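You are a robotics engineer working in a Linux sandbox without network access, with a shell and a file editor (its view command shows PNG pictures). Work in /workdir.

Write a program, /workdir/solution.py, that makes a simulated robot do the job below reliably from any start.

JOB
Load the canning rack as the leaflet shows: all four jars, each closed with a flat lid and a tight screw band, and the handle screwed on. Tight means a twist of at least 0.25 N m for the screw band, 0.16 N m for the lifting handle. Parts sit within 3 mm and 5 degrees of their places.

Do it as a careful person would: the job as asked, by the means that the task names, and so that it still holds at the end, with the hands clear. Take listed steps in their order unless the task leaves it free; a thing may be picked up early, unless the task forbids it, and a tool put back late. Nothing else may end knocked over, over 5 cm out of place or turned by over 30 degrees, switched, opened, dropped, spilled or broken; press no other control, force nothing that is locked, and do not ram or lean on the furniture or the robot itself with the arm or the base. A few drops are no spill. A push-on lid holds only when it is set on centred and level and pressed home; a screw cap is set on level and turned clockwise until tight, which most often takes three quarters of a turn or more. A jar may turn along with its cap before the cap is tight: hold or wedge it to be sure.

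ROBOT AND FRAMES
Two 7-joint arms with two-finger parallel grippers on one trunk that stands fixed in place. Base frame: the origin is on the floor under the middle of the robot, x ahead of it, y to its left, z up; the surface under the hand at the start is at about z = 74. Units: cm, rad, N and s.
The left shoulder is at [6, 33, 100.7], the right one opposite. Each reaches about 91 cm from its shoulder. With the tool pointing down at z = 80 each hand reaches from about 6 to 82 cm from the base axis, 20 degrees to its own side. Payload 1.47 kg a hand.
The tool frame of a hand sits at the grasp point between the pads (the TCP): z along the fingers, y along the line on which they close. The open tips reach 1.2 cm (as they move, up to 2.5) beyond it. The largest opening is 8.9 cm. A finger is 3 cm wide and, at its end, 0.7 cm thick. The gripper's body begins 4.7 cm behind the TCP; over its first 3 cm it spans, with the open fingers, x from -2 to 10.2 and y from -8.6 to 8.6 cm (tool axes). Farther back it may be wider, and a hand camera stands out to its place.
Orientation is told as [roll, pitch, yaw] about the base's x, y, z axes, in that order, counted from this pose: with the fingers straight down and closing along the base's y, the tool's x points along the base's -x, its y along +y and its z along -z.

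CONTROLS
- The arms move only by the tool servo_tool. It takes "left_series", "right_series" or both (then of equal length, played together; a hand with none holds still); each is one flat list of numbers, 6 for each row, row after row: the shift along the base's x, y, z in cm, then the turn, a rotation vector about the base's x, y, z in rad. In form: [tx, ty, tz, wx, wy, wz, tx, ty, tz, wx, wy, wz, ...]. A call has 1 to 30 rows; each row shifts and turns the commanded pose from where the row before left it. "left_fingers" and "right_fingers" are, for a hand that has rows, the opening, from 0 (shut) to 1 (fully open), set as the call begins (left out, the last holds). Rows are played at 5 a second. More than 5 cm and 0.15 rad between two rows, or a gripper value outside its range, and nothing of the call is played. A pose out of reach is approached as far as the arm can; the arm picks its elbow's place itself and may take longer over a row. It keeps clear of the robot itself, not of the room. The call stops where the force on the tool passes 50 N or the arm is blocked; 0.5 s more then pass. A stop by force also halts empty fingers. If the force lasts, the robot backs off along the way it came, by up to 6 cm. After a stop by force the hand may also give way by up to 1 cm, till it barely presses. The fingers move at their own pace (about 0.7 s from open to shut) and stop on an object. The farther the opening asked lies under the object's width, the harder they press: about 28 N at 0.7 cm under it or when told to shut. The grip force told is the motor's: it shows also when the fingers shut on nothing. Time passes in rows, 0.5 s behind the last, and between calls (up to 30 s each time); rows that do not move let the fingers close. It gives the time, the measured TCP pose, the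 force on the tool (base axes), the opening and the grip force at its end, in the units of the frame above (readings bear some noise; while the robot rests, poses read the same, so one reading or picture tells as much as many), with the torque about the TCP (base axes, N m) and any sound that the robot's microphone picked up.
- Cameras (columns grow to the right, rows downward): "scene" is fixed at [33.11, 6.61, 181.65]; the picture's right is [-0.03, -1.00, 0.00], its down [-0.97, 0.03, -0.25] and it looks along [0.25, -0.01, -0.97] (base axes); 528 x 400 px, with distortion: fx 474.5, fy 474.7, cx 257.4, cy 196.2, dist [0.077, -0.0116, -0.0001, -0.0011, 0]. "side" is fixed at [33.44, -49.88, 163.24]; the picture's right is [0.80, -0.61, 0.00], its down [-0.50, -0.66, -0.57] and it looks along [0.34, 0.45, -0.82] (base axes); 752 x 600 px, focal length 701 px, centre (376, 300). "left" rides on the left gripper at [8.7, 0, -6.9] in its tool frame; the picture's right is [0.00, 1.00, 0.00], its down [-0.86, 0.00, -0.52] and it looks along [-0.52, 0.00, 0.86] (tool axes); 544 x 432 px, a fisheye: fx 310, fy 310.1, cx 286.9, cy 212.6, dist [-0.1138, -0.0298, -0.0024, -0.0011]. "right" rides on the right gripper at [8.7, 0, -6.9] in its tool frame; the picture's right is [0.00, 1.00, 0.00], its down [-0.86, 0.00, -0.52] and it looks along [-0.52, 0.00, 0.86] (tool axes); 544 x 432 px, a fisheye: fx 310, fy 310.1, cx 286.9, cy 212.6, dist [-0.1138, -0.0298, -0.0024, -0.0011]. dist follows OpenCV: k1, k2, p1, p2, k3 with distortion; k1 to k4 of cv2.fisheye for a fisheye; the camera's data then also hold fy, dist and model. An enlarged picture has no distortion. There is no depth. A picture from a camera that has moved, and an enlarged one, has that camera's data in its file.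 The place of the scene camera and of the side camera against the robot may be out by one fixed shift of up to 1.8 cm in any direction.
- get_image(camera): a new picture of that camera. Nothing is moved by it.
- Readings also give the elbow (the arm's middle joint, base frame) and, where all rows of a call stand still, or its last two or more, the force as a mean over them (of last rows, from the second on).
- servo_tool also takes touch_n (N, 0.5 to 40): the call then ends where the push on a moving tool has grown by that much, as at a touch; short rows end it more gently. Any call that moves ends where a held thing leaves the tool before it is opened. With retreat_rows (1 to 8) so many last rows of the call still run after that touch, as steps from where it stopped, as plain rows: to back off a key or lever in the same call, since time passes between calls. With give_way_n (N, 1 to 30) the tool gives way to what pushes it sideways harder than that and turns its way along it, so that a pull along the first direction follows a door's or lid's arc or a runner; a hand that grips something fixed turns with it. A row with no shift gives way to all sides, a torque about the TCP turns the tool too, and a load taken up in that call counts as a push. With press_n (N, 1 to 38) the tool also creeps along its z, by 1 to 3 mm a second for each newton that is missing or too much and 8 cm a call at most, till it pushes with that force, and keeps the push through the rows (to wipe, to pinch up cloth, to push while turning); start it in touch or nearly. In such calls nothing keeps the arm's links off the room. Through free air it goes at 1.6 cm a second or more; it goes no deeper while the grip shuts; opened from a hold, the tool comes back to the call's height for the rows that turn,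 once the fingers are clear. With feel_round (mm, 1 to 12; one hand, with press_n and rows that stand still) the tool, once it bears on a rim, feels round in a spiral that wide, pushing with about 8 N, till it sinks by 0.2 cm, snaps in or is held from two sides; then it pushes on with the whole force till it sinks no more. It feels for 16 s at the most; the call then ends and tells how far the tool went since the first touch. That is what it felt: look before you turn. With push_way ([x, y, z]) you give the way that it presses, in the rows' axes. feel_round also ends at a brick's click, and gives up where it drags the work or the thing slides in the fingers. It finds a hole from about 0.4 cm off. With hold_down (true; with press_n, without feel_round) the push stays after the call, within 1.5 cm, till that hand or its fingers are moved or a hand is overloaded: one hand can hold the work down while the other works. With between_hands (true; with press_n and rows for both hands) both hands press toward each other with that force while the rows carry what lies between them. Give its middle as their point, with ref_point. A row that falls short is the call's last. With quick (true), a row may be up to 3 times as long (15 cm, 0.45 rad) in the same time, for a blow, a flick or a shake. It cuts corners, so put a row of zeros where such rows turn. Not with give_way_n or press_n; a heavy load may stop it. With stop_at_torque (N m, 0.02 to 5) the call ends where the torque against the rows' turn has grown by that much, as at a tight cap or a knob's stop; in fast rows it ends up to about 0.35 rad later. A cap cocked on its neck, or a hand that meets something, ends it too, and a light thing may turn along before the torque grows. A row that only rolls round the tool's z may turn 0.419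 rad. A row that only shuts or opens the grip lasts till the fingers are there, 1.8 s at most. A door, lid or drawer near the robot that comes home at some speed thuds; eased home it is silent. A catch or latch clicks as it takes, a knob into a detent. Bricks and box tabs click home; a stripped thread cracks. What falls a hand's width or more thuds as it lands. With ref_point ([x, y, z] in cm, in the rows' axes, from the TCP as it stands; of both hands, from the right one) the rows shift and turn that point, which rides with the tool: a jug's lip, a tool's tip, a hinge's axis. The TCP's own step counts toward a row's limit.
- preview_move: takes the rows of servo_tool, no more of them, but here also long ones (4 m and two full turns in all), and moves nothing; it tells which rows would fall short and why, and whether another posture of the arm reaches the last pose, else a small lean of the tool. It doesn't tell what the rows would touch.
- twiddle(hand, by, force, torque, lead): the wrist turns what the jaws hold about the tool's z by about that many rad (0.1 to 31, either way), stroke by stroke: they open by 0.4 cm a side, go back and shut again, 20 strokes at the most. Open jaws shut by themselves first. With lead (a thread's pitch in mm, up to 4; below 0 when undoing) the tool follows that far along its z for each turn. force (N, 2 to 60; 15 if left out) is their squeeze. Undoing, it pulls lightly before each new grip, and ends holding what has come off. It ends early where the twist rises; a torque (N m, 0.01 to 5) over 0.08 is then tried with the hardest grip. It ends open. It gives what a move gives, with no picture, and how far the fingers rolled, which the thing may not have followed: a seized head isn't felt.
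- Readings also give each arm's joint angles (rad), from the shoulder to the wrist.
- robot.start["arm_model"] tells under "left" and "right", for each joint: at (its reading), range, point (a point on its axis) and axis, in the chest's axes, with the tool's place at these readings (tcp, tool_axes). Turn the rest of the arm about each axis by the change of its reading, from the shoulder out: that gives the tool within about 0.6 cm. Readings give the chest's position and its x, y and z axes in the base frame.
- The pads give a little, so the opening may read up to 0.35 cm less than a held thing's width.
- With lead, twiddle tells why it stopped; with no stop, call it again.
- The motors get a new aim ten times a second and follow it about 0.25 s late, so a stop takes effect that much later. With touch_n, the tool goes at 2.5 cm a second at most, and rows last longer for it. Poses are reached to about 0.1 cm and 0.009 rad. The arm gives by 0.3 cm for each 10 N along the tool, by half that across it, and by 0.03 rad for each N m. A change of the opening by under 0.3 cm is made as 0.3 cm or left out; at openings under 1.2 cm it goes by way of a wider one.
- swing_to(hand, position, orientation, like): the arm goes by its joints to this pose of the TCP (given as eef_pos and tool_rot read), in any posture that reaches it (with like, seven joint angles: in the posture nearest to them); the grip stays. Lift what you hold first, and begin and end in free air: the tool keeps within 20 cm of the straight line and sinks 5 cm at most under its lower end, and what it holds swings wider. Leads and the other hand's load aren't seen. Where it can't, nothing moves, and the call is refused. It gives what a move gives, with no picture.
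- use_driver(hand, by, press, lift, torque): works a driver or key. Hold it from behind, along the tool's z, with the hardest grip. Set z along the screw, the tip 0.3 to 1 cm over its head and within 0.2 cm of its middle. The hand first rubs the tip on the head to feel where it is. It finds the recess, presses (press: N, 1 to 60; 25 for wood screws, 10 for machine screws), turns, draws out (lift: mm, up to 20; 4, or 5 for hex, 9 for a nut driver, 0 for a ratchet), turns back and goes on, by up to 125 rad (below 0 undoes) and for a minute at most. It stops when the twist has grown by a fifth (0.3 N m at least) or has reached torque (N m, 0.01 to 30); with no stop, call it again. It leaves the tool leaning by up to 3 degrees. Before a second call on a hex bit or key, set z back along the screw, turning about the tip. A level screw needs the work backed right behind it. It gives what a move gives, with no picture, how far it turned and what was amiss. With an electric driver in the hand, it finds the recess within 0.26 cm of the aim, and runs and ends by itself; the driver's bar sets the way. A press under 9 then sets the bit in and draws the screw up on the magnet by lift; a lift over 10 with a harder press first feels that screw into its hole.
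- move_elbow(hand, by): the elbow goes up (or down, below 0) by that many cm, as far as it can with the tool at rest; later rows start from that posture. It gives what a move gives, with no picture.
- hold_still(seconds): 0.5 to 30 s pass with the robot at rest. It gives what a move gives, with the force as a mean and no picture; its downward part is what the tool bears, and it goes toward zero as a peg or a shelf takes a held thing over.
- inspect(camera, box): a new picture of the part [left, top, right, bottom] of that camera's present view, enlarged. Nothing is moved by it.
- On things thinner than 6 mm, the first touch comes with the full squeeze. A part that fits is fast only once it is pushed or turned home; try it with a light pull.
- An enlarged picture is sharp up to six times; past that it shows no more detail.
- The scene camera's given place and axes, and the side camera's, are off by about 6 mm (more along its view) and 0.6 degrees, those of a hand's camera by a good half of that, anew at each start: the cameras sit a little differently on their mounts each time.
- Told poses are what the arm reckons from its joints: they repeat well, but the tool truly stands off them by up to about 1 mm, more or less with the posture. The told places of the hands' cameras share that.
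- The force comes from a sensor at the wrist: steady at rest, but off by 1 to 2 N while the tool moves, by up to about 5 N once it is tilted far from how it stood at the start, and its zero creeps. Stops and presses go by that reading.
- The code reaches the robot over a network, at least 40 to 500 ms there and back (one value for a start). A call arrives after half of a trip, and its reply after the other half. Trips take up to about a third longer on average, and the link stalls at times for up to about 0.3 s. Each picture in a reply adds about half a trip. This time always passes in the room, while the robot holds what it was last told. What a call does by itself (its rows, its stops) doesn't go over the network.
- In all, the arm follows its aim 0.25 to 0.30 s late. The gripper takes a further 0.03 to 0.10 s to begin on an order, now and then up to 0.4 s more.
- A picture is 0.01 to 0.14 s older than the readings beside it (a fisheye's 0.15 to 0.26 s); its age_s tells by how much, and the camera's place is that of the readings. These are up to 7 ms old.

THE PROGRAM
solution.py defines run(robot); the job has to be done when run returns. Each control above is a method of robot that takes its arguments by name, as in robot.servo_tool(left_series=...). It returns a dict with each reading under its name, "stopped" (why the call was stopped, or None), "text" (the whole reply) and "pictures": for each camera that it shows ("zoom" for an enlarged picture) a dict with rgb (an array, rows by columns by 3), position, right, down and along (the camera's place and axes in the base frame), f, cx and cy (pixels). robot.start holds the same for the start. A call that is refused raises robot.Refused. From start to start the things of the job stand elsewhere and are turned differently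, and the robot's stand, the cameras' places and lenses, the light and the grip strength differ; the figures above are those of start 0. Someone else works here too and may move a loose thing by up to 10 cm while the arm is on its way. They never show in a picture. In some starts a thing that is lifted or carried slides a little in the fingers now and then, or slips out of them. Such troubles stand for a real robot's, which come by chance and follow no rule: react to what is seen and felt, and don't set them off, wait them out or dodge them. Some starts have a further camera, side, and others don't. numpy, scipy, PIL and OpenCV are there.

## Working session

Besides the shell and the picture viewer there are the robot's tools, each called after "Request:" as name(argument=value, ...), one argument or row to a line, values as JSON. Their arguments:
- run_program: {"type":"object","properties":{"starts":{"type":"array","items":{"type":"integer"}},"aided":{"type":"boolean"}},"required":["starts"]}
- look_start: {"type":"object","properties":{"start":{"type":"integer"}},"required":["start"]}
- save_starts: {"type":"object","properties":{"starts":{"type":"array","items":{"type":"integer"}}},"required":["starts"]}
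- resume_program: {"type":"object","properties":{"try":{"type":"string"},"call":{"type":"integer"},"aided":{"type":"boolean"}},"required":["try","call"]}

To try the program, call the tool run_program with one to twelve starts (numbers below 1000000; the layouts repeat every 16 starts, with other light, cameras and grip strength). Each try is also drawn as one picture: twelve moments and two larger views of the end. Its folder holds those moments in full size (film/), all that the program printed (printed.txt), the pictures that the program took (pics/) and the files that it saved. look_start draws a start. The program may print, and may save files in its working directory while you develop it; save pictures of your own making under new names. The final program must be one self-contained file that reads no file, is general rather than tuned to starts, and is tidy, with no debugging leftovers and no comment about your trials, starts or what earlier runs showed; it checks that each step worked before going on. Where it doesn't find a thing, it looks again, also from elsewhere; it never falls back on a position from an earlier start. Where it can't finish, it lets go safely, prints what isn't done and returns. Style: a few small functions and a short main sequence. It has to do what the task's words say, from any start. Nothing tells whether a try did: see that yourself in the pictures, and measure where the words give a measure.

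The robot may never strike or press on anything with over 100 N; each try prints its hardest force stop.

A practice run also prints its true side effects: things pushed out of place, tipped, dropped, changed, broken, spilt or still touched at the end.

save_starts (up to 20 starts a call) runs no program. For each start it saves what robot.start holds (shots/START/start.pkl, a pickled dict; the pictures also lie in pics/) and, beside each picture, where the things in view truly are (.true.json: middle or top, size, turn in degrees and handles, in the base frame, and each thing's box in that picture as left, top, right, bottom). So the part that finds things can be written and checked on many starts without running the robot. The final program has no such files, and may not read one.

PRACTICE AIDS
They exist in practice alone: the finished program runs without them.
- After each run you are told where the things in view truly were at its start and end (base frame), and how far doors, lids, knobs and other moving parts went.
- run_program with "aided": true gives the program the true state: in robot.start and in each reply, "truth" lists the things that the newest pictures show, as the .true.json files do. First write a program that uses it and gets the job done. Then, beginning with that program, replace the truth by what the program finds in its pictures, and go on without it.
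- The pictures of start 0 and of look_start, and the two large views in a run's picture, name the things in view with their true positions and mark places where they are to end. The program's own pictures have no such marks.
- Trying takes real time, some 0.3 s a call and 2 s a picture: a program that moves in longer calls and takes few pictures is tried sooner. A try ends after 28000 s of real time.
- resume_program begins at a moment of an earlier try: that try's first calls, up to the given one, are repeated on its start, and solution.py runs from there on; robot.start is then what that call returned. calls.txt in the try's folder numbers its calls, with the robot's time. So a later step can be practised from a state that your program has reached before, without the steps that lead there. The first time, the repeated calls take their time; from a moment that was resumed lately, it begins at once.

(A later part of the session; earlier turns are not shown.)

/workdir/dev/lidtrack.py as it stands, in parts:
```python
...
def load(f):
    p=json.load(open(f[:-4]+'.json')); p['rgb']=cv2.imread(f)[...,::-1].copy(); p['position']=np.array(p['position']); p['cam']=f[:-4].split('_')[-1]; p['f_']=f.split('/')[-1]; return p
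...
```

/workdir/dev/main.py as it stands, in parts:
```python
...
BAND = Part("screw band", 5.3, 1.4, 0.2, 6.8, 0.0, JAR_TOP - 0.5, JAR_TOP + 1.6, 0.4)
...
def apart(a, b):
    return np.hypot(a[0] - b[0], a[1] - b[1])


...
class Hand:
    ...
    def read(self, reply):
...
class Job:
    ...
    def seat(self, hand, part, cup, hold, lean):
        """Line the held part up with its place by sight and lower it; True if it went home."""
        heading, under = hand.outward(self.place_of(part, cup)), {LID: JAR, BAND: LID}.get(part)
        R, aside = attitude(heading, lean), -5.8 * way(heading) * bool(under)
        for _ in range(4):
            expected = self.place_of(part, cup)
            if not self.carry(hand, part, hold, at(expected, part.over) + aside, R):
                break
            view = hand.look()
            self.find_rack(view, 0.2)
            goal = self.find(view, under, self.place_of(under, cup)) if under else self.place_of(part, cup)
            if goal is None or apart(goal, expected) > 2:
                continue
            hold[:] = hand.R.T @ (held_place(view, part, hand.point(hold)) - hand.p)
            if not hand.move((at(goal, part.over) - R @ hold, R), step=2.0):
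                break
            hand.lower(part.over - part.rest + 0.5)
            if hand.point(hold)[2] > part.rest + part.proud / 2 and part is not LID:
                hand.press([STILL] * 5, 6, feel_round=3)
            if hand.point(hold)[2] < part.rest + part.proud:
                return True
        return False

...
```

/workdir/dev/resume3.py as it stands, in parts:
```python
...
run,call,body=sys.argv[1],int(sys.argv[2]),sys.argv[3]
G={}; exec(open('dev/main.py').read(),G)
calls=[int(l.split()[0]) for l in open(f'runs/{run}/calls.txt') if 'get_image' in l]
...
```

Request:
run_program(
  starts=[304,1,2,3,5,6],
  aided=true,
)

```text
start 304: the program ran to its end; ended at 607 s after 293 calls; force stops 0; side effects: none; picture: runs/067_start304/film.png
truly, at the start (base frame, cm): canning rack middle [69.5, 8.1, 75.4], turned 105.0 degrees; canning jar middle [70.3, 33.3, 77.3], turned -16.0 degrees; flat lid middle [52.0, 17.0, 76.2], turned -90.0 degrees; canning jar middle [66.4, 25.3, 77.3], turned -177.0 degrees; flat lid middle [52.0, 9.0, 76.2], turned -90.0 degrees; canning jar middle [79.8, 46.5, 77.3], turned 151.0 degrees; flat lid middle [52.0, 1.0, 76.2], turned -90.0 degrees; canning jar middle [86.8, 34.0, 77.3], turned 166.0 degrees; flat lid middle [52.0, -7.0, 76.2], turned -90.0 degrees; screw band middle [61.1, -14.5, 74.7], turned -176.0 degrees; screw band middle [80.7, -21.1, 74.7], turned -177.0 degrees; screw band middle [42.1, -3.6, 74.7], turned 98.0 degrees; screw band middle [51.7, -17.6, 74.7], turned 9.0 degrees; lifting handle middle [63.0, -36.6, 75.7], turned 157.0 degrees; lid stand middle [52.0, 5.0, 75.0], turned -90.0 degrees
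truly, at the end (base frame, cm): canning rack middle [69.4, 7.9, 75.4], turned 104.0 degrees; canning jar middle [75.2, 4.4, 78.2], turned -57.0 degrees; flat lid middle [63.9, 11.4, 81.5], turned -167.0 degrees; canning jar middle [66.1, 2.2, 78.2], turned 107.0 degrees; flat lid middle [75.2, 4.3, 81.5], turned -98.0 degrees; canning jar middle [73.0, 13.6, 78.2], turned 91.0 degrees; flat lid middle [66.2, 2.2, 81.5], turned -110.0 degrees; canning jar middle [63.9, 11.4, 78.2], turned 71.0 degrees; flat lid middle [73.1, 13.6, 81.5], turned -102.0 degrees; screw band middle [66.1, 2.2, 81.2], turned 80.0 degrees; screw band middle [75.2, 4.4, 81.2], turned 106.0 degrees; screw band middle [63.9, 11.4, 81.2], turned 3.0 degrees; screw band middle [73.0, 13.6, 81.2], turned -83.0 degrees; lifting handle middle [63.0, -36.6, 75.7], turned 157.0 degrees
lid 2 [('lid', 0.0, 81.5, 0)] band 2 [('lid', 0.0, 81.5, 0), ('band', 0.0, 81.7, 0)] run 2 [('lid', 0.1, 81.5, 0), ('band', 0.0, 81.2, 0)]
lid 3 [('lid', 0.1, 81.5, 0)] band 3 [('lid', 0.1, 81.5, 0), ('band', 0.0, 81.7, 0)] run 3 [('lid', 0.1, 81.5, 0), ('band', 0.0, 81.2, 0)]
lid 1 [('lid', 0.63, 81.6, 7)] band 1 [('lid', 0.1, 81.5, 0), ('band', 0.0, 81.7, 0)] run 1 [('lid', 0.1, 81.5, 0), ('band', 0.0, 81.2, 0)]
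lid 0 [('lid', 0.36, 81.6, 4)] band 0 [('lid', 0.0, 81.5, 0), ('band', 0.0, 81.7, 0)] run 0 [('lid', 0.1, 81.5, 0), ('band', 0.0, 81.2, 0)]
DONE 292

start 1: the program ran to its end; ended at 709 s after 328 calls; force stops 0; side effects: none; picture: runs/067_start1/film.png
truly, at the start (base frame, cm): canning rack middle [71.7, -4.6, 75.4], turned 100.0 degrees; canning jar middle [60.3, 12.9, 77.3], turned -52.0 degrees; flat lid middle [51.5, 3.6, 76.2], turned -95.0 degrees; canning jar middle [72.8, 34.1, 77.3], turned -32.0 degrees; flat lid middle [50.8, -4.4, 76.2], turned -95.0 degrees; canning jar middle [60.9, 25.0, 77.3], turned 80.0 degrees; flat lid middle [50.0, -12.3, 76.2], turned -95.0 degrees; canning jar middle [81.0, 12.5, 77.3], turned 159.0 degrees; flat lid middle [49.3, -20.3, 76.2], turned -95.0 degrees; screw band middle [61.6, -25.6, 74.7], turned 8.0 degrees; screw band middle [60.9, -36.5, 74.7], turned -91.0 degrees; screw band middle [76.2, -25.4, 74.7], turned 98.0 degrees; screw band middle [78.9, -38.1, 74.7], turned -98.0 degrees; lifting handle middle [63.9, -41.7, 75.7], turned 55.0 degrees; lid stand middle [50.4, -8.4, 75.0], turned -95.0 degrees
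truly, at the end (base frame, cm): canning rack middle [71.8, -4.6, 75.4], turned 100.0 degrees; canning jar middle [68.1, -10.0, 78.2], turned -93.0 degrees; flat lid middle [66.4, -0.7, 81.5], turned -139.0 degrees; canning jar middle [75.6, 0.8, 78.2], turned -66.0 degrees; flat lid middle [77.3, -8.2, 81.5], turned -109.0 degrees; canning jar middle [66.4, -0.7, 78.2], turned 29.0 degrees; flat lid middle [68.1, -9.9, 81.5], turned -127.0 degrees; canning jar middle [77.3, -8.3, 78.2], turned 139.0 degrees; flat lid middle [75.6, 0.7, 81.5], turned -76.0 degrees; screw band middle [68.1, -10.0, 81.2], turned -96.0 degrees; screw band middle [75.6, 0.8, 81.2], turned -158.0 degrees; screw band middle [66.4, -0.7, 81.2], turned 3.0 degrees; screw band middle [77.3, -8.3, 81.2], turned -177.0 degrees; lifting handle middle [63.9, -41.7, 75.7], turned 55.0 degrees
lid 2 [('lid', 0.51, 81.6, 6)] band 2 [('lid', 0.1, 81.5, 0), ('band', 0.0, 81.7, 0)] run 2 [('lid', 0.14, 81.5, 0), ('band', 0.0, 81.2, 0)]
lid 3 [('lid', 0.45, 81.6, 5)] band 3 [('lid', 0.0, 81.5, 0), ('band', 0.0, 81.7, 0)] run 3 [('lid', 0.1, 81.5, 0), ('band', 0.0, 81.2, 0)]
lid 1 [('lid', 0.57, 81.6, 7)] band 1 [('lid', 0.0, 81.5, 0), ('band', 0.0, 81.7, 0)] run 1 [('lid', 0.0, 81.5, 0), ('band', 0.0, 81.2, 0)]
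lid 0 [('lid', 0.32, 81.6, 3)] band 0 [('lid', 0.0, 81.5, 0), ('band', 0.0, 81.7, 0)] run 0 [('lid', 0.1, 81.5, 0), ('band', 0.0, 81.2, 0)]
DONE 327

start 2: the program ran to its end; ended at 741 s after 316 calls; force stops 0; side effects: none; picture: runs/067_start2/film.png
truly, at the start (base frame, cm): canning rack middle [70.7, 2.4, 75.4], turned 174.0 degrees; canning jar middle [88.1, 30.2, 77.3], turned 174.0 degrees; flat lid middle [51.3, 19.0, 76.2], turned -91.0 degrees; canning jar middle [62.2, 18.6, 77.3], turned -87.0 degrees; flat lid middle [51.1, 11.0, 76.2], turned -91.0 degrees; canning jar middle [78.3, 26.1, 77.3], turned -52.0 degrees; flat lid middle [50.9, 3.0, 76.2], turned -91.0 degrees; canning jar middle [55.8, 28.1, 77.3], turned -81.0 degrees; flat lid middle [50.7, -5.0, 76.2], turned -91.0 degrees; screw band middle [76.5, -22.7, 74.7], turned 87.0 degrees; screw band middle [66.0, -23.8, 74.7], turned 171.0 degrees; screw band middle [59.6, -13.8, 74.7], turned -177.0 degrees; screw band middle [55.2, -40.7, 74.7], turned -48.0 degrees; lifting handle middle [45.3, -20.2, 75.7], turned -160.0 degrees; lid stand middle [51.0, 7.0, 75.0], turned -91.0 degrees
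truly, at the end (base frame, cm): canning rack middle [71.1, 2.2, 75.4], turned 171.0 degrees; canning jar middle [76.4, 6.0, 78.2], turned 144.0 degrees; flat lid middle [67.1, 7.4, 81.5], turned -116.0 degrees; canning jar middle [75.0, -3.2, 78.2], turned -107.0 degrees; flat lid middle [76.4, 6.0, 81.5], turned -82.0 degrees; canning jar middle [65.8, -1.7, 78.2], turned -106.0 degrees; flat lid middle [65.8, -1.6, 81.5], turned -128.0 degrees; canning jar middle [67.1, 7.4, 78.2], turned -121.0 degrees; flat lid middle [75.0, -3.1, 81.5], turned -92.0 degrees; screw band middle [76.4, 6.0, 81.2], turned 11.0 degrees; screw band middle [65.8, -1.7, 81.2], turned 72.0 degrees; screw band middle [75.0, -3.2, 81.2], turned 92.0 degrees; screw band middle [67.1, 7.4, 81.2], turned -116.0 degrees; lifting handle middle [45.3, -20.2, 75.7], turned -160.0 degrees
lid 3 [('lid', 0.41, 81.6, 5)] band 3 [('lid', 0.0, 81.5, 0), ('band', 0.0, 81.7, 0)] run 3 [('lid', 0.0, 81.5, 0), ('band', 0.0, 81.2, 0)]
lid 2 [('lid', 0.32, 81.6, 4)] band 2 [('lid', 0.0, 81.5, 0), ('band', 0.0, 81.7, 0)] run 2 [('lid', 0.1, 81.5, 0), ('band', 0.0, 81.2, 0)]
lid 0 [('lid', 0.1, 81.5, 0)] band 0 [('lid', 0.0, 81.5, 0), ('band', 0.0, 81.7, 0)] run 0 [('lid', 0.0, 81.5, 0), ('band', 0.0, 81.2, 0)]
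lid 1 [('lid', 0.36, 81.6, 4)] band 1 [('lid', 0.0, 81.5, 0), ('band', 0.0, 81.7, 0)] run 1 [('lid', 0.0, 81.5, 0), ('band', 0.0, 81.2, 0)]
DONE 315

start 3: the program ran to its end; ended at 487 s after 244 calls; force stops 0; side effects: none; picture: runs/067_start3/film.png
truly, at the start (base frame, cm): canning rack middle [67.7, 5.4, 75.4], turned 4.0 degrees; canning jar middle [37.5, -6.3, 77.3], turned -167.0 degrees; flat lid middle [48.3, 12.1, 76.2], turned -90.0 degrees; canning jar middle [69.1, 23.8, 77.3], turned -21.0 degrees; flat lid middle [48.3, 4.1, 76.2], turned -90.0 degrees; canning jar middle [80.8, 27.8, 77.3], turned -42.0 degrees; flat lid middle [48.3, -3.9, 76.2], turned -90.0 degrees; canning jar middle [56.8, 21.3, 77.3], turned 169.0 degrees; flat lid middle [48.3, -11.9, 76.2], turned -90.0 degrees; screw band middle [90.3, -35.4, 74.7], turned 18.0 degrees; screw band middle [51.8, -21.3, 74.7], turned 97.0 degrees; screw band middle [71.9, -18.2, 74.7], turned 98.0 degrees; screw band middle [74.4, -26.7, 74.7], turned 70.0 degrees; lifting handle middle [59.4, -38.7, 75.7], turned 3.0 degrees; lid stand middle [48.3, 0.1, 75.0], turned -90.0 degrees
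truly, at the end (base frame, cm): canning rack middle [67.8, 5.5, 75.4], turned 5.0 degrees; canning jar middle [62.7, 9.7, 78.2], turned -138.0 degrees; flat lid middle [71.5, 10.5, 81.6], turned -81.0 degrees; canning jar middle [72.9, 1.4, 78.2], turned -19.0 degrees; flat lid middle [69.6, -4.9, 75.1], turned 7.0 degrees; canning jar middle [72.0, 10.5, 78.2], turned -56.0 degrees; flat lid middle [63.5, 0.8, 81.6], turned -79.0 degrees; canning jar middle [63.6, 0.5, 78.2], turned 119.0 degrees; flat lid middle [62.4, 9.5, 81.6], turned -55.0 degrees; screw band middle [90.3, -35.4, 74.7], turned 18.0 degrees; screw band middle [51.8, -21.3, 74.7], turned 97.0 degrees; screw band middle [69.6, -4.9, 75.4], turned 166.0 degrees; screw band middle [62.0, -14.1, 74.7], turned 78.0 degrees; lifting handle middle [59.4, -38.7, 75.7], turned 3.0 degrees
lid 3 [('lid', 0.67, 81.6, 8)] FAILED 241 Trouble('no flat lid was found')

start 5: the program ran to its end; ended at 634 s after 299 calls; force stops 0; side effects: none; picture: runs/067_start5/film.png
truly, at the start (base frame, cm): canning rack middle [70.4, -6.7, 75.4], turned -2.0 degrees; canning jar middle [60.3, 16.3, 77.3], turned 67.0 degrees; flat lid middle [49.9, 6.7, 76.2], turned -90.0 degrees; canning jar middle [65.0, 29.3, 77.3], turned 100.0 degrees; flat lid middle [50.0, -1.3, 76.2], turned -90.0 degrees; canning jar middle [39.3, -5.8, 77.3], turned 139.0 degrees; flat lid middle [50.0, -9.3, 76.2], turned -90.0 degrees; canning jar middle [75.1, 17.2, 77.3], turned -9.0 degrees; flat lid middle [50.0, -17.3, 76.2], turned -90.0 degrees; screw band middle [55.8, -36.1, 74.7], turned 65.0 degrees; screw band middle [66.3, -31.4, 74.7], turned -62.0 degrees; screw band middle [79.4, -28.9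, 74.7], turned 76.0 degrees; screw band middle [55.2, -27.1, 74.7], turned 150.0 degrees; lifting handle middle [80.4, -44.7, 75.7], turned 102.0 degrees; lid stand middle [50.0, -5.3, 75.0], turned -90.0 degrees
truly, at the end (base frame, cm): canning rack middle [70.7, -6.7, 75.4], turned -2.0 degrees; canning jar middle [75.6, -2.1, 78.2], turned 36.0 degrees; flat lid middle [66.1, -1.7, 81.5], turned -127.0 degrees; canning jar middle [66.1, -1.7, 78.2], turned 47.0 degrees; flat lid middle [75.6, -2.1, 81.5], turned -113.0 degrees; canning jar middle [65.9, -11.2, 78.2], turned 92.0 degrees; flat lid middle [75.2, -11.4, 81.5], turned -145.0 degrees; canning jar middle [75.2, -11.5, 78.2], turned -56.0 degrees; flat lid middle [65.9, -11.2, 81.5], turned -109.0 degrees; screw band middle [66.1, -1.7, 81.2], turned -17.0 degrees; screw band middle [75.6, -2.1, 81.2], turned -135.0 degrees; screw band middle [75.2, -11.5, 81.2], turned -30.0 degrees; screw band middle [65.9, -11.2, 81.2], turned 70.0 degrees; lifting handle middle [80.4, -44.7, 75.7], turned 102.0 degrees
lid 3 [('lid', 0.41, 81.6, 6)] band 3 [('lid', 0.32, 81.6, 4), ('band', 0.22, 81.9, 6)] run 3 [('lid', 0.0, 81.5, 0), ('band', 0.0, 81.2, 0)]
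lid 2 [('lid', 0.41, 81.6, 5)] band 2 [('lid', 0.1, 81.5, 0), ('band', 0.0, 81.7, 0)] run 2 [('lid', 0.1, 81.5, 0), ('band', 0.0, 81.2, 0)]
lid 0 [('lid', 0.63, 81.6, 6)] band 0 [('lid', 0.1, 81.5, 0), ('band', 0.0, 81.7, 0)] run 0 [('lid', 0.1, 81.5, 0), ('band', 0.0, 81.2, 0)]
lid 1 [('lid', 0.45, 81.6, 5)] band 1 [('lid', 0.0, 81.5, 0), ('band', 0.0, 81.7, 0)] run 1 [('lid', 0.0, 81.5, 0), ('band', 0.0, 81.2, 0)]
DONE 298

start 6: the program ran to its end; ended at 813 s after 374 calls; force stops 0; side effects: none; picture: runs/067_start6/film.png
truly, at the start (base frame, cm): canning rack middle [68.7, 4.6, 75.4], turned 12.0 degrees; canning jar middle [44.0, 3.6, 77.3], turned 152.0 degrees; flat lid middle [52.0, 12.0, 76.2], turned -90.0 degrees; canning jar middle [69.6, 28.2, 77.3], turned -75.0 degrees; flat lid middle [52.0, 4.0, 76.2], turned -90.0 degrees; canning jar middle [84.3, 28.5, 77.3], turned 62.0 degrees; flat lid middle [52.0, -4.0, 76.2], turned -90.0 degrees; canning jar middle [59.9, 25.1, 77.3], turned -123.0 degrees; flat lid middle [52.0, -12.0, 76.2], turned -90.0 degrees; screw band middle [69.9, -23.5, 74.7], turned 162.0 degrees; screw band middle [61.6, -39.7, 74.7], turned -120.0 degrees; screw band middle [68.8, -12.1, 74.7], turned -89.0 degrees; screw band middle [85.3, -34.2, 74.7], turned 178.0 degrees; lifting handle middle [79.8, -41.6, 75.7], turned -9.0 degrees; lid stand middle [52.0, 0.0, 75.0], turned -90.0 degrees
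truly, at the end (base frame, cm): canning rack middle [68.7, 5.3, 75.4], turned 12.0 degrees; canning jar middle [65.2, -0.2, 78.2], turned 161.0 degrees; flat lid middle [72.4, 10.9, 81.5], turned -112.0 degrees; canning jar middle [74.3, 1.8, 78.2], turned -108.0 degrees; flat lid middle [74.3, 1.8, 81.5], turned -84.0 degrees; canning jar middle [72.4, 10.9, 78.2], turned 22.0 degrees; flat lid middle [65.2, -0.2, 81.5], turned -29.0 degrees; canning jar middle [63.2, 9.0, 78.2], turned -177.0 degrees; flat lid middle [63.3, 9.1, 81.5], turned -99.0 degrees; screw band middle [65.2, -0.2, 81.2], turned 58.0 degrees; screw band middle [63.2, 9.0, 81.2], turned 160.0 degrees; screw band middle [74.3, 1.8, 81.2], turned 174.0 degrees; screw band middle [72.4, 10.9, 81.2], turned 92.0 degrees; lifting handle middle [79.8, -41.6, 75.7], turned -9.0 degrees
lid 3 [('lid', 0.63, 81.6, 7)] band 3 [('lid', 0.1, 81.5, 0), ('band', 0.0, 81.7, 0)] run 3 [('lid', 0.0, 81.5, 0), ('band', 0.0, 81.2, 0)]
lid 2 [('lid', 0.58, 81.6, 7)] band 2 [('lid', 0.1, 81.5, 0), ('band', 0.0, 81.7, 0)] run 2 [('lid', 0.1, 81.5, 0), ('band', 0.0, 81.2, 0)]
lid 0 [('lid', 0.41, 81.6, 5)] band 0 [('lid', 0.22, 81.5, 0), ('band', 0.0, 81.7, 0)] run 0 [('lid', 0.1, 81.5, 0), ('band', 0.0, 81.2, 0)]
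lid 1 [('lid', 0.4, 81.6, 5)] band 1 [('lid', 0.1, 81.5, 0), ('band', 0.0, 81.7, 0)] run 1 [('lid', 0.14, 81.5, 0), ('band', 0.0, 81.2, 0)]
DONE 373
```

```bash
cd /workdir && awk '/install BAND/{c++} c>=1' runs/067_start3/trace.txt | grep -v -E "pic |find_rack" | sed -E 's/ q \[[^]]*\]//; s/ T \[[^]]*\]//' | cut -c1-170 | head -60; echo ======; grep -m1 -B9 "seat .* BAND" runs/067_start5/trace.txt | sed -E 's/ q \[[^]]*\]//; s/ T \[[^]]*\]//' | cut -c1-170; echo =====; for r in 304 1 2 5 6; do echo $r $(grep -c feel_round runs/067_start$r/trace.txt) $(grep -E "seat .* BAND" runs/067_start$r/trace.txt | sed 's/.*-> //'); done
```

```text
======
  = 134 grip  right BAND [ 79.47 -28.96  74.  ] 0.054 0.450 -> True 
  = 134 pick  right BAND [ 79.53 -29.03  74.  ] 0.450 -> [-1.25  0.    2.65] 
      . 135 servo r [] [ 69.71 -13.23  86.02] [ 0.    0.45 -2.83] F [-0.1 -0.3 -0.3] 5.31 28.2 
      pic 36 136 right
  = 136 find_rack   0.200 -> True err [-0.01 -0.05] 0.1
  = 136 find   LID [ 75.22 -11.49  81.3 ] -> [ 75.59 -11.25  81.3 ] err [ 0.09  0.05 -0.1 ]
  = 136 held_place  BAND [ 69.74 -13.23  83.09] -> [ 69.78 -13.24  83.1 ] err [ 0.08 -0.04 -0.  ]
      . 137 servo r [] [ 75.47 -11.26  85.99] [ 0.    0.45 -2.84] F [-0.1 -0.1 -0.5] 5.31 27.4 
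      . 138 servo r ['touch_n'] [ 75.51 -11.28  84.03] [ 0.    0.46 -2.84] F [-0.2 -0.3  0.6] 5.27 26.4 stopped in row 13 (right hand): the force on the tool change
  = 138 seat  right BAND 3 [-1.22  0.02  2.66] 0.450 -> True 
=====
304 3 True True True True
1 5 True True True True True
2 6 True True True True
5 5 True True True True
6 10 True True True True True True
```

```bash
cd /workdir && awk '/install +BAND/{c++} c>=1' runs/067_start3/trace.txt | grep -v -E "pic |find_rack" | sed -E 's/ q \[[^]]*\]//; s/ T \[[^]]*\]//; s/ +/ /g' | cut -c1-150 | sed -n 12,50p; grep -B14 -A6 -m1 "seat .* BAND" runs/067_start3/trace.txt | grep pic; python3 - <<'E'
import pickle
for r in '3','6':
  L=pickle.load(open(f'runs/067_start{r}/log.pkl','rb')); last=None
  for q in L:
    s=[(t['name'].split()[-1],t['centre'],t['tilt']) for t in q['truth'] if t['name']=='screw band' and t['centre'][2]>75 and t['tilt']>3]
    if s and s!=last: print(r,q['n'],s)
    last=s
E
```

```text
 . 145 servo r [] [72.3 1.41 85.92] [ 0. 0.45 -2.67] F [ 0.1 0. -0.6] 5.29 27.1 
 . 146 servo r ['touch_n'] [72.29 1.44 84.33] [ 0. 0.45 -2.67] F [-0.1 -0.2 0.2] 5.29 27.2 stopped in row 11 (right hand): the force on the tool chang
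 . 147 servo r ['press_n', 'feel_round'] [72.18 1.36 84.28] [ 0. 0.46 -2.67] F [ 0.9 -0.8 5.8] 5.29 25.9 
 . 148 servo r [] [67.45 -1.34 85.29] [-0.01 0.44 -2.67] F [0. 0.1 0.2] 5.29 25.4 
 . 149 servo r [] [67.78 -1.36 85.98] [ 0. 0.45 -2.67] F [-0.2 0.1 0. ] 5.29 25.9 
 = 150 find LID [72.73 1.06 81.3 ] -> [71.99 1.14 81.3 ] err [-0.01 -0.06 -0.1 ]
 = 150 held_place BAND [67.66 -1.54 83.16] -> [67.62 -1.55 83.15] err [ 0.02 -0.05 0.05]
 . 151 servo r [] [72.15 1.26 85.81] [ 0. 0.45 -2.67] F [-0.4 0.1 -0.1] 5.29 25.5 
 . 152 servo r ['touch_n'] [72.2 1.3 84.3] [ 0. 0.45 -2.67] F [-0.1 -0.3 0. ] 5.29 26.2 stopped in row 11 (right hand): the force on the tool change
 . 153 servo r ['press_n', 'feel_round'] [72.2 1.15 84.28] [ 0. 0.47 -2.69] F [3.4 1.9 4.6] 5.29 26.2 
 . 154 servo r [] [67.53 -1.6 85.33] [-0. 0.43 -2.66] F [-0.2 -0.4 -0.2] 5.29 25.9 
 . 155 servo r [] [67.72 -1.37 85.94] [-0. 0.45 -2.67] F [-0.3 -0.1 -0.1] 5.29 25.8 
 = 156 find LID [72.76 1.08 81.3 ] -> [72.04 1.04 81.3 ] err [ 0.04 -0.06 -0.1 ]
 = 156 held_place BAND [67.56 -1.54 83.1 ] -> [67.56 -1.52 83.12] err [-0.04 -0.12 0.02]
 . 157 servo r [] [72.27 1.19 85.87] [-0. 0.45 -2.68] F [ 0. -0.2 -0.2] 5.29 26.0 
 . 158 servo r ['touch_n'] [72.27 1.22 84.29] [-0. 0.45 -2.68] F [-0.4 -0.1 0.4] 5.29 25.9 stopped in row 11 (right hand): the force on the tool chang
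 . 159 servo r ['press_n', 'feel_round'] [71.75 0.89 84.16] [ 0. 0.46 -2.67] F [2.5 2.5 5.1] 5.29 25.7 
 = 159 seat right BAND 3 [-1.42 0.07 2.44] 0.450 -> True 
 . 160 servo r ['right_fingers'] [71.67 0.64 86.47] [ 0.01 0.45 -2.67] F [-0.2 -0.1 0.1] 6.6 0.0 
 . 161 servo r ['right_fingers'] [68.42 -1.12 87.56] [ 0. 0.45 -2.67] F [ 0.2 -0.1 0.1] 6.92 0.1 
 = 162 find BAND [72.84 1.37 81. ] -> [71.83 0.81 81. ] err [ 0.13 0.01 -0.2 ]
 = 162 sits right BAND 3 0.450 -> False 
 = 162 place right BAND 3 [-1.42 0.07 2.44] 0.450 -> False 
 . 163 servo r [] [62.97 -3.81 98.98] [ 0. 0.45 -2.67] F [-0.3 0. 0.1] 6.92 0.2 
 . 164 swing r [] [ 42. -48.04 106.02] [0. 0.45 2.84] F [ 0.1 0.3 -0.5] 6.92 0.0 
 . 165 servo l ['left_fingers'] [67.35 3.08 87.51] [-0. 0.45 2.69] F [ 0.1 1.5 -0.2] 6.83 0.1 
 = 166 find BAND [71.83 0.81 81. ] -> [71.73 0.68 81. ] err [ 0.03 -0.12 -0.2 ]
 . 167 servo l [] [71.68 0.7 86. ] [0.01 0.45 2.69] F [-0.1 1.1 -0.2] 6.83 0.1 
 . 168 servo l ['touch_n'] [71.71 0.72 83.87] [0. 0.45 2.69] F [ 0.1 1.4 -0.1] 6.83 0.0 
 . 169 servo l ['left_fingers'] [71.53 0.32 84.1 ] [0. 0.46 2.68] F [-0.3 0.4 -0.1] 1.68 28.5 stopped in row 1 (left hand): the held thing left the to
 !! 169 servo_tool stopped in row 1 (left hand): the held thing left the tool; the commanded pose is now the measured one
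 . 170 servo l ['left_fingers'] [71.6 0.35 87.14] [0. 0.46 2.68] F [ 0.1 1.5 -0.5] 6.55 0.0 
 = 170 grip left BAND [71.73 0.68 81. ] -0.455 0.450 -> False 
 = 170 pick left BAND [71.83 0.81 81. ] 0.450 -> None 
 . 171 servo l ['left_fingers'] [67.38 2.81 87.43] [-0. 0.45 2.68] F [ 0.2 1.5 -0.2] 6.88 0.1 
 = 172 find BAND [71.73 0.68 81. ] -> None 
 = 172 pick left BAND [71.73 0.68 81. ] 0.450 -> None 
 . 173 servo l [] [61.92 5.43 99.03] [-0. 0.45 2.68] F [ 0.2 1.3 -0.1] 6.88 0.0 
 . 174 swing l [] [ 41.91 48.06 105.99] [ 0. 0.46 -2.84] F [ 1.1 1.9 -0.2] 6.88 0.2 
      pic 43 156 right
      pic 44 162 right
3 162 [('band', [71.7, 0.8, 81.9], 24)]
3 172 [('band', [69.6, -4.9, 75.4], 164)]
6 203 [('band', [64.5, -0.4, 81.9], 15)]
6 241 [('band', [64.5, -0.2, 81.9], 10)]
```

```bash
cd /workdir && python3 - <<'E'
s=open('dev/main.py').read()
def rep(a,b):
    global s
    assert s.count(a)==1,a
    s=s.replace(a,b)
rep('''            if goal is None or apart(goal, expected) > 2:
                continue
''','''            if goal is None or apart(goal, expected) > (0.5 if part is BAND else 2):
                continue
''')
open('dev/main.py','w').write(s)
E
python3 dev/resume3.py 063_start304 262 '    job.fitted[JAR]=[0,1,2,3]; job.fitted[LID]=[0,1,2,3]
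    near=lambda p: min(range(4),key=lambda c: apart(job.place_of(JAR,c),p))
    job.loose[BAND]=[at([42.1,-3.6],TABLE),at([51.7,-17.6],TABLE)]; job.hands[0].parked=False
    next(job.outlooks())
    cup=near([64,11]); job.install(BAND,cup); job.tighten(BAND,cup,1.35,0.25)'; sed -i 's/\[0.3, 0.55\]//' dev/x10.py
```

```text
rack [69.60228969  7.75000324 74.9       ] yaw 0.24279679727332582 cups [[73.0, 13.4], [63.9, 11.2], [66.2, 2.1], [75.3, 4.3]]
```

Request:
resume_program(
  try="063_start304",
  call=262,
  aided=true,
)

```text
start 304: the program ran to its end; ended at 634 s after 60 calls; force stops 0; side effects: none; picture: runs/068_start304/film.png
truly, at the start (base frame, cm): canning rack middle [69.5, 8.1, 75.4], turned 105.0 degrees; canning jar middle [70.3, 33.3, 77.3], turned -16.0 degrees; flat lid middle [52.0, 17.0, 76.2], turned -90.0 degrees; canning jar middle [66.4, 25.3, 77.3], turned -177.0 degrees; flat lid middle [52.0, 9.0, 76.2], turned -90.0 degrees; canning jar middle [79.8, 46.5, 77.3], turned 151.0 degrees; flat lid middle [52.0, 1.0, 76.2], turned -90.0 degrees; canning jar middle [86.8, 34.0, 77.3], turned 166.0 degrees; flat lid middle [52.0, -7.0, 76.2], turned -90.0 degrees; screw band middle [61.1, -14.5, 74.7], turned -176.0 degrees; screw band middle [80.7, -21.1, 74.7], turned -177.0 degrees; screw band middle [42.1, -3.6, 74.7], turned 98.0 degrees; screw band middle [51.7, -17.6, 74.7], turned 9.0 degrees; lifting handle middle [63.0, -36.6, 75.7], turned 157.0 degrees; lid stand middle [52.0, 5.0, 75.0], turned -90.0 degrees
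truly, at the end (base frame, cm): canning rack middle [69.8, 7.6, 75.4], turned 103.0 degrees; canning jar middle [75.4, 4.2, 78.2], turned -103.0 degrees; flat lid middle [64.2, 11.1, 81.5], turned -142.0 degrees; canning jar middle [66.3, 2.0, 78.2], turned 113.0 degrees; flat lid middle [75.5, 4.2, 81.5], turned -150.0 degrees; canning jar middle [73.3, 13.2, 78.2], turned 125.0 degrees; flat lid middle [66.4, 2.0, 81.5], turned -115.0 degrees; canning jar middle [64.1, 11.1, 78.2], turned 96.0 degrees; flat lid middle [73.3, 13.2, 81.5], turned -66.0 degrees; screw band middle [66.3, 2.0, 81.2], turned 67.0 degrees; screw band middle [75.4, 4.2, 81.2], turned 38.0 degrees; screw band middle [64.1, 11.1, 81.2], turned -25.0 degrees; screw band middle [51.7, -17.6, 74.7], turned 9.0 degrees; lifting handle middle [63.0, -36.6, 75.7], turned 157.0 degrees
DONE 56
```

```bash
cd /workdir && awk 'length>120' dev/main.py; cp dev/main.py dev/main_069.py && cp dev/main.py solution.py
```

```text
(no output)
```

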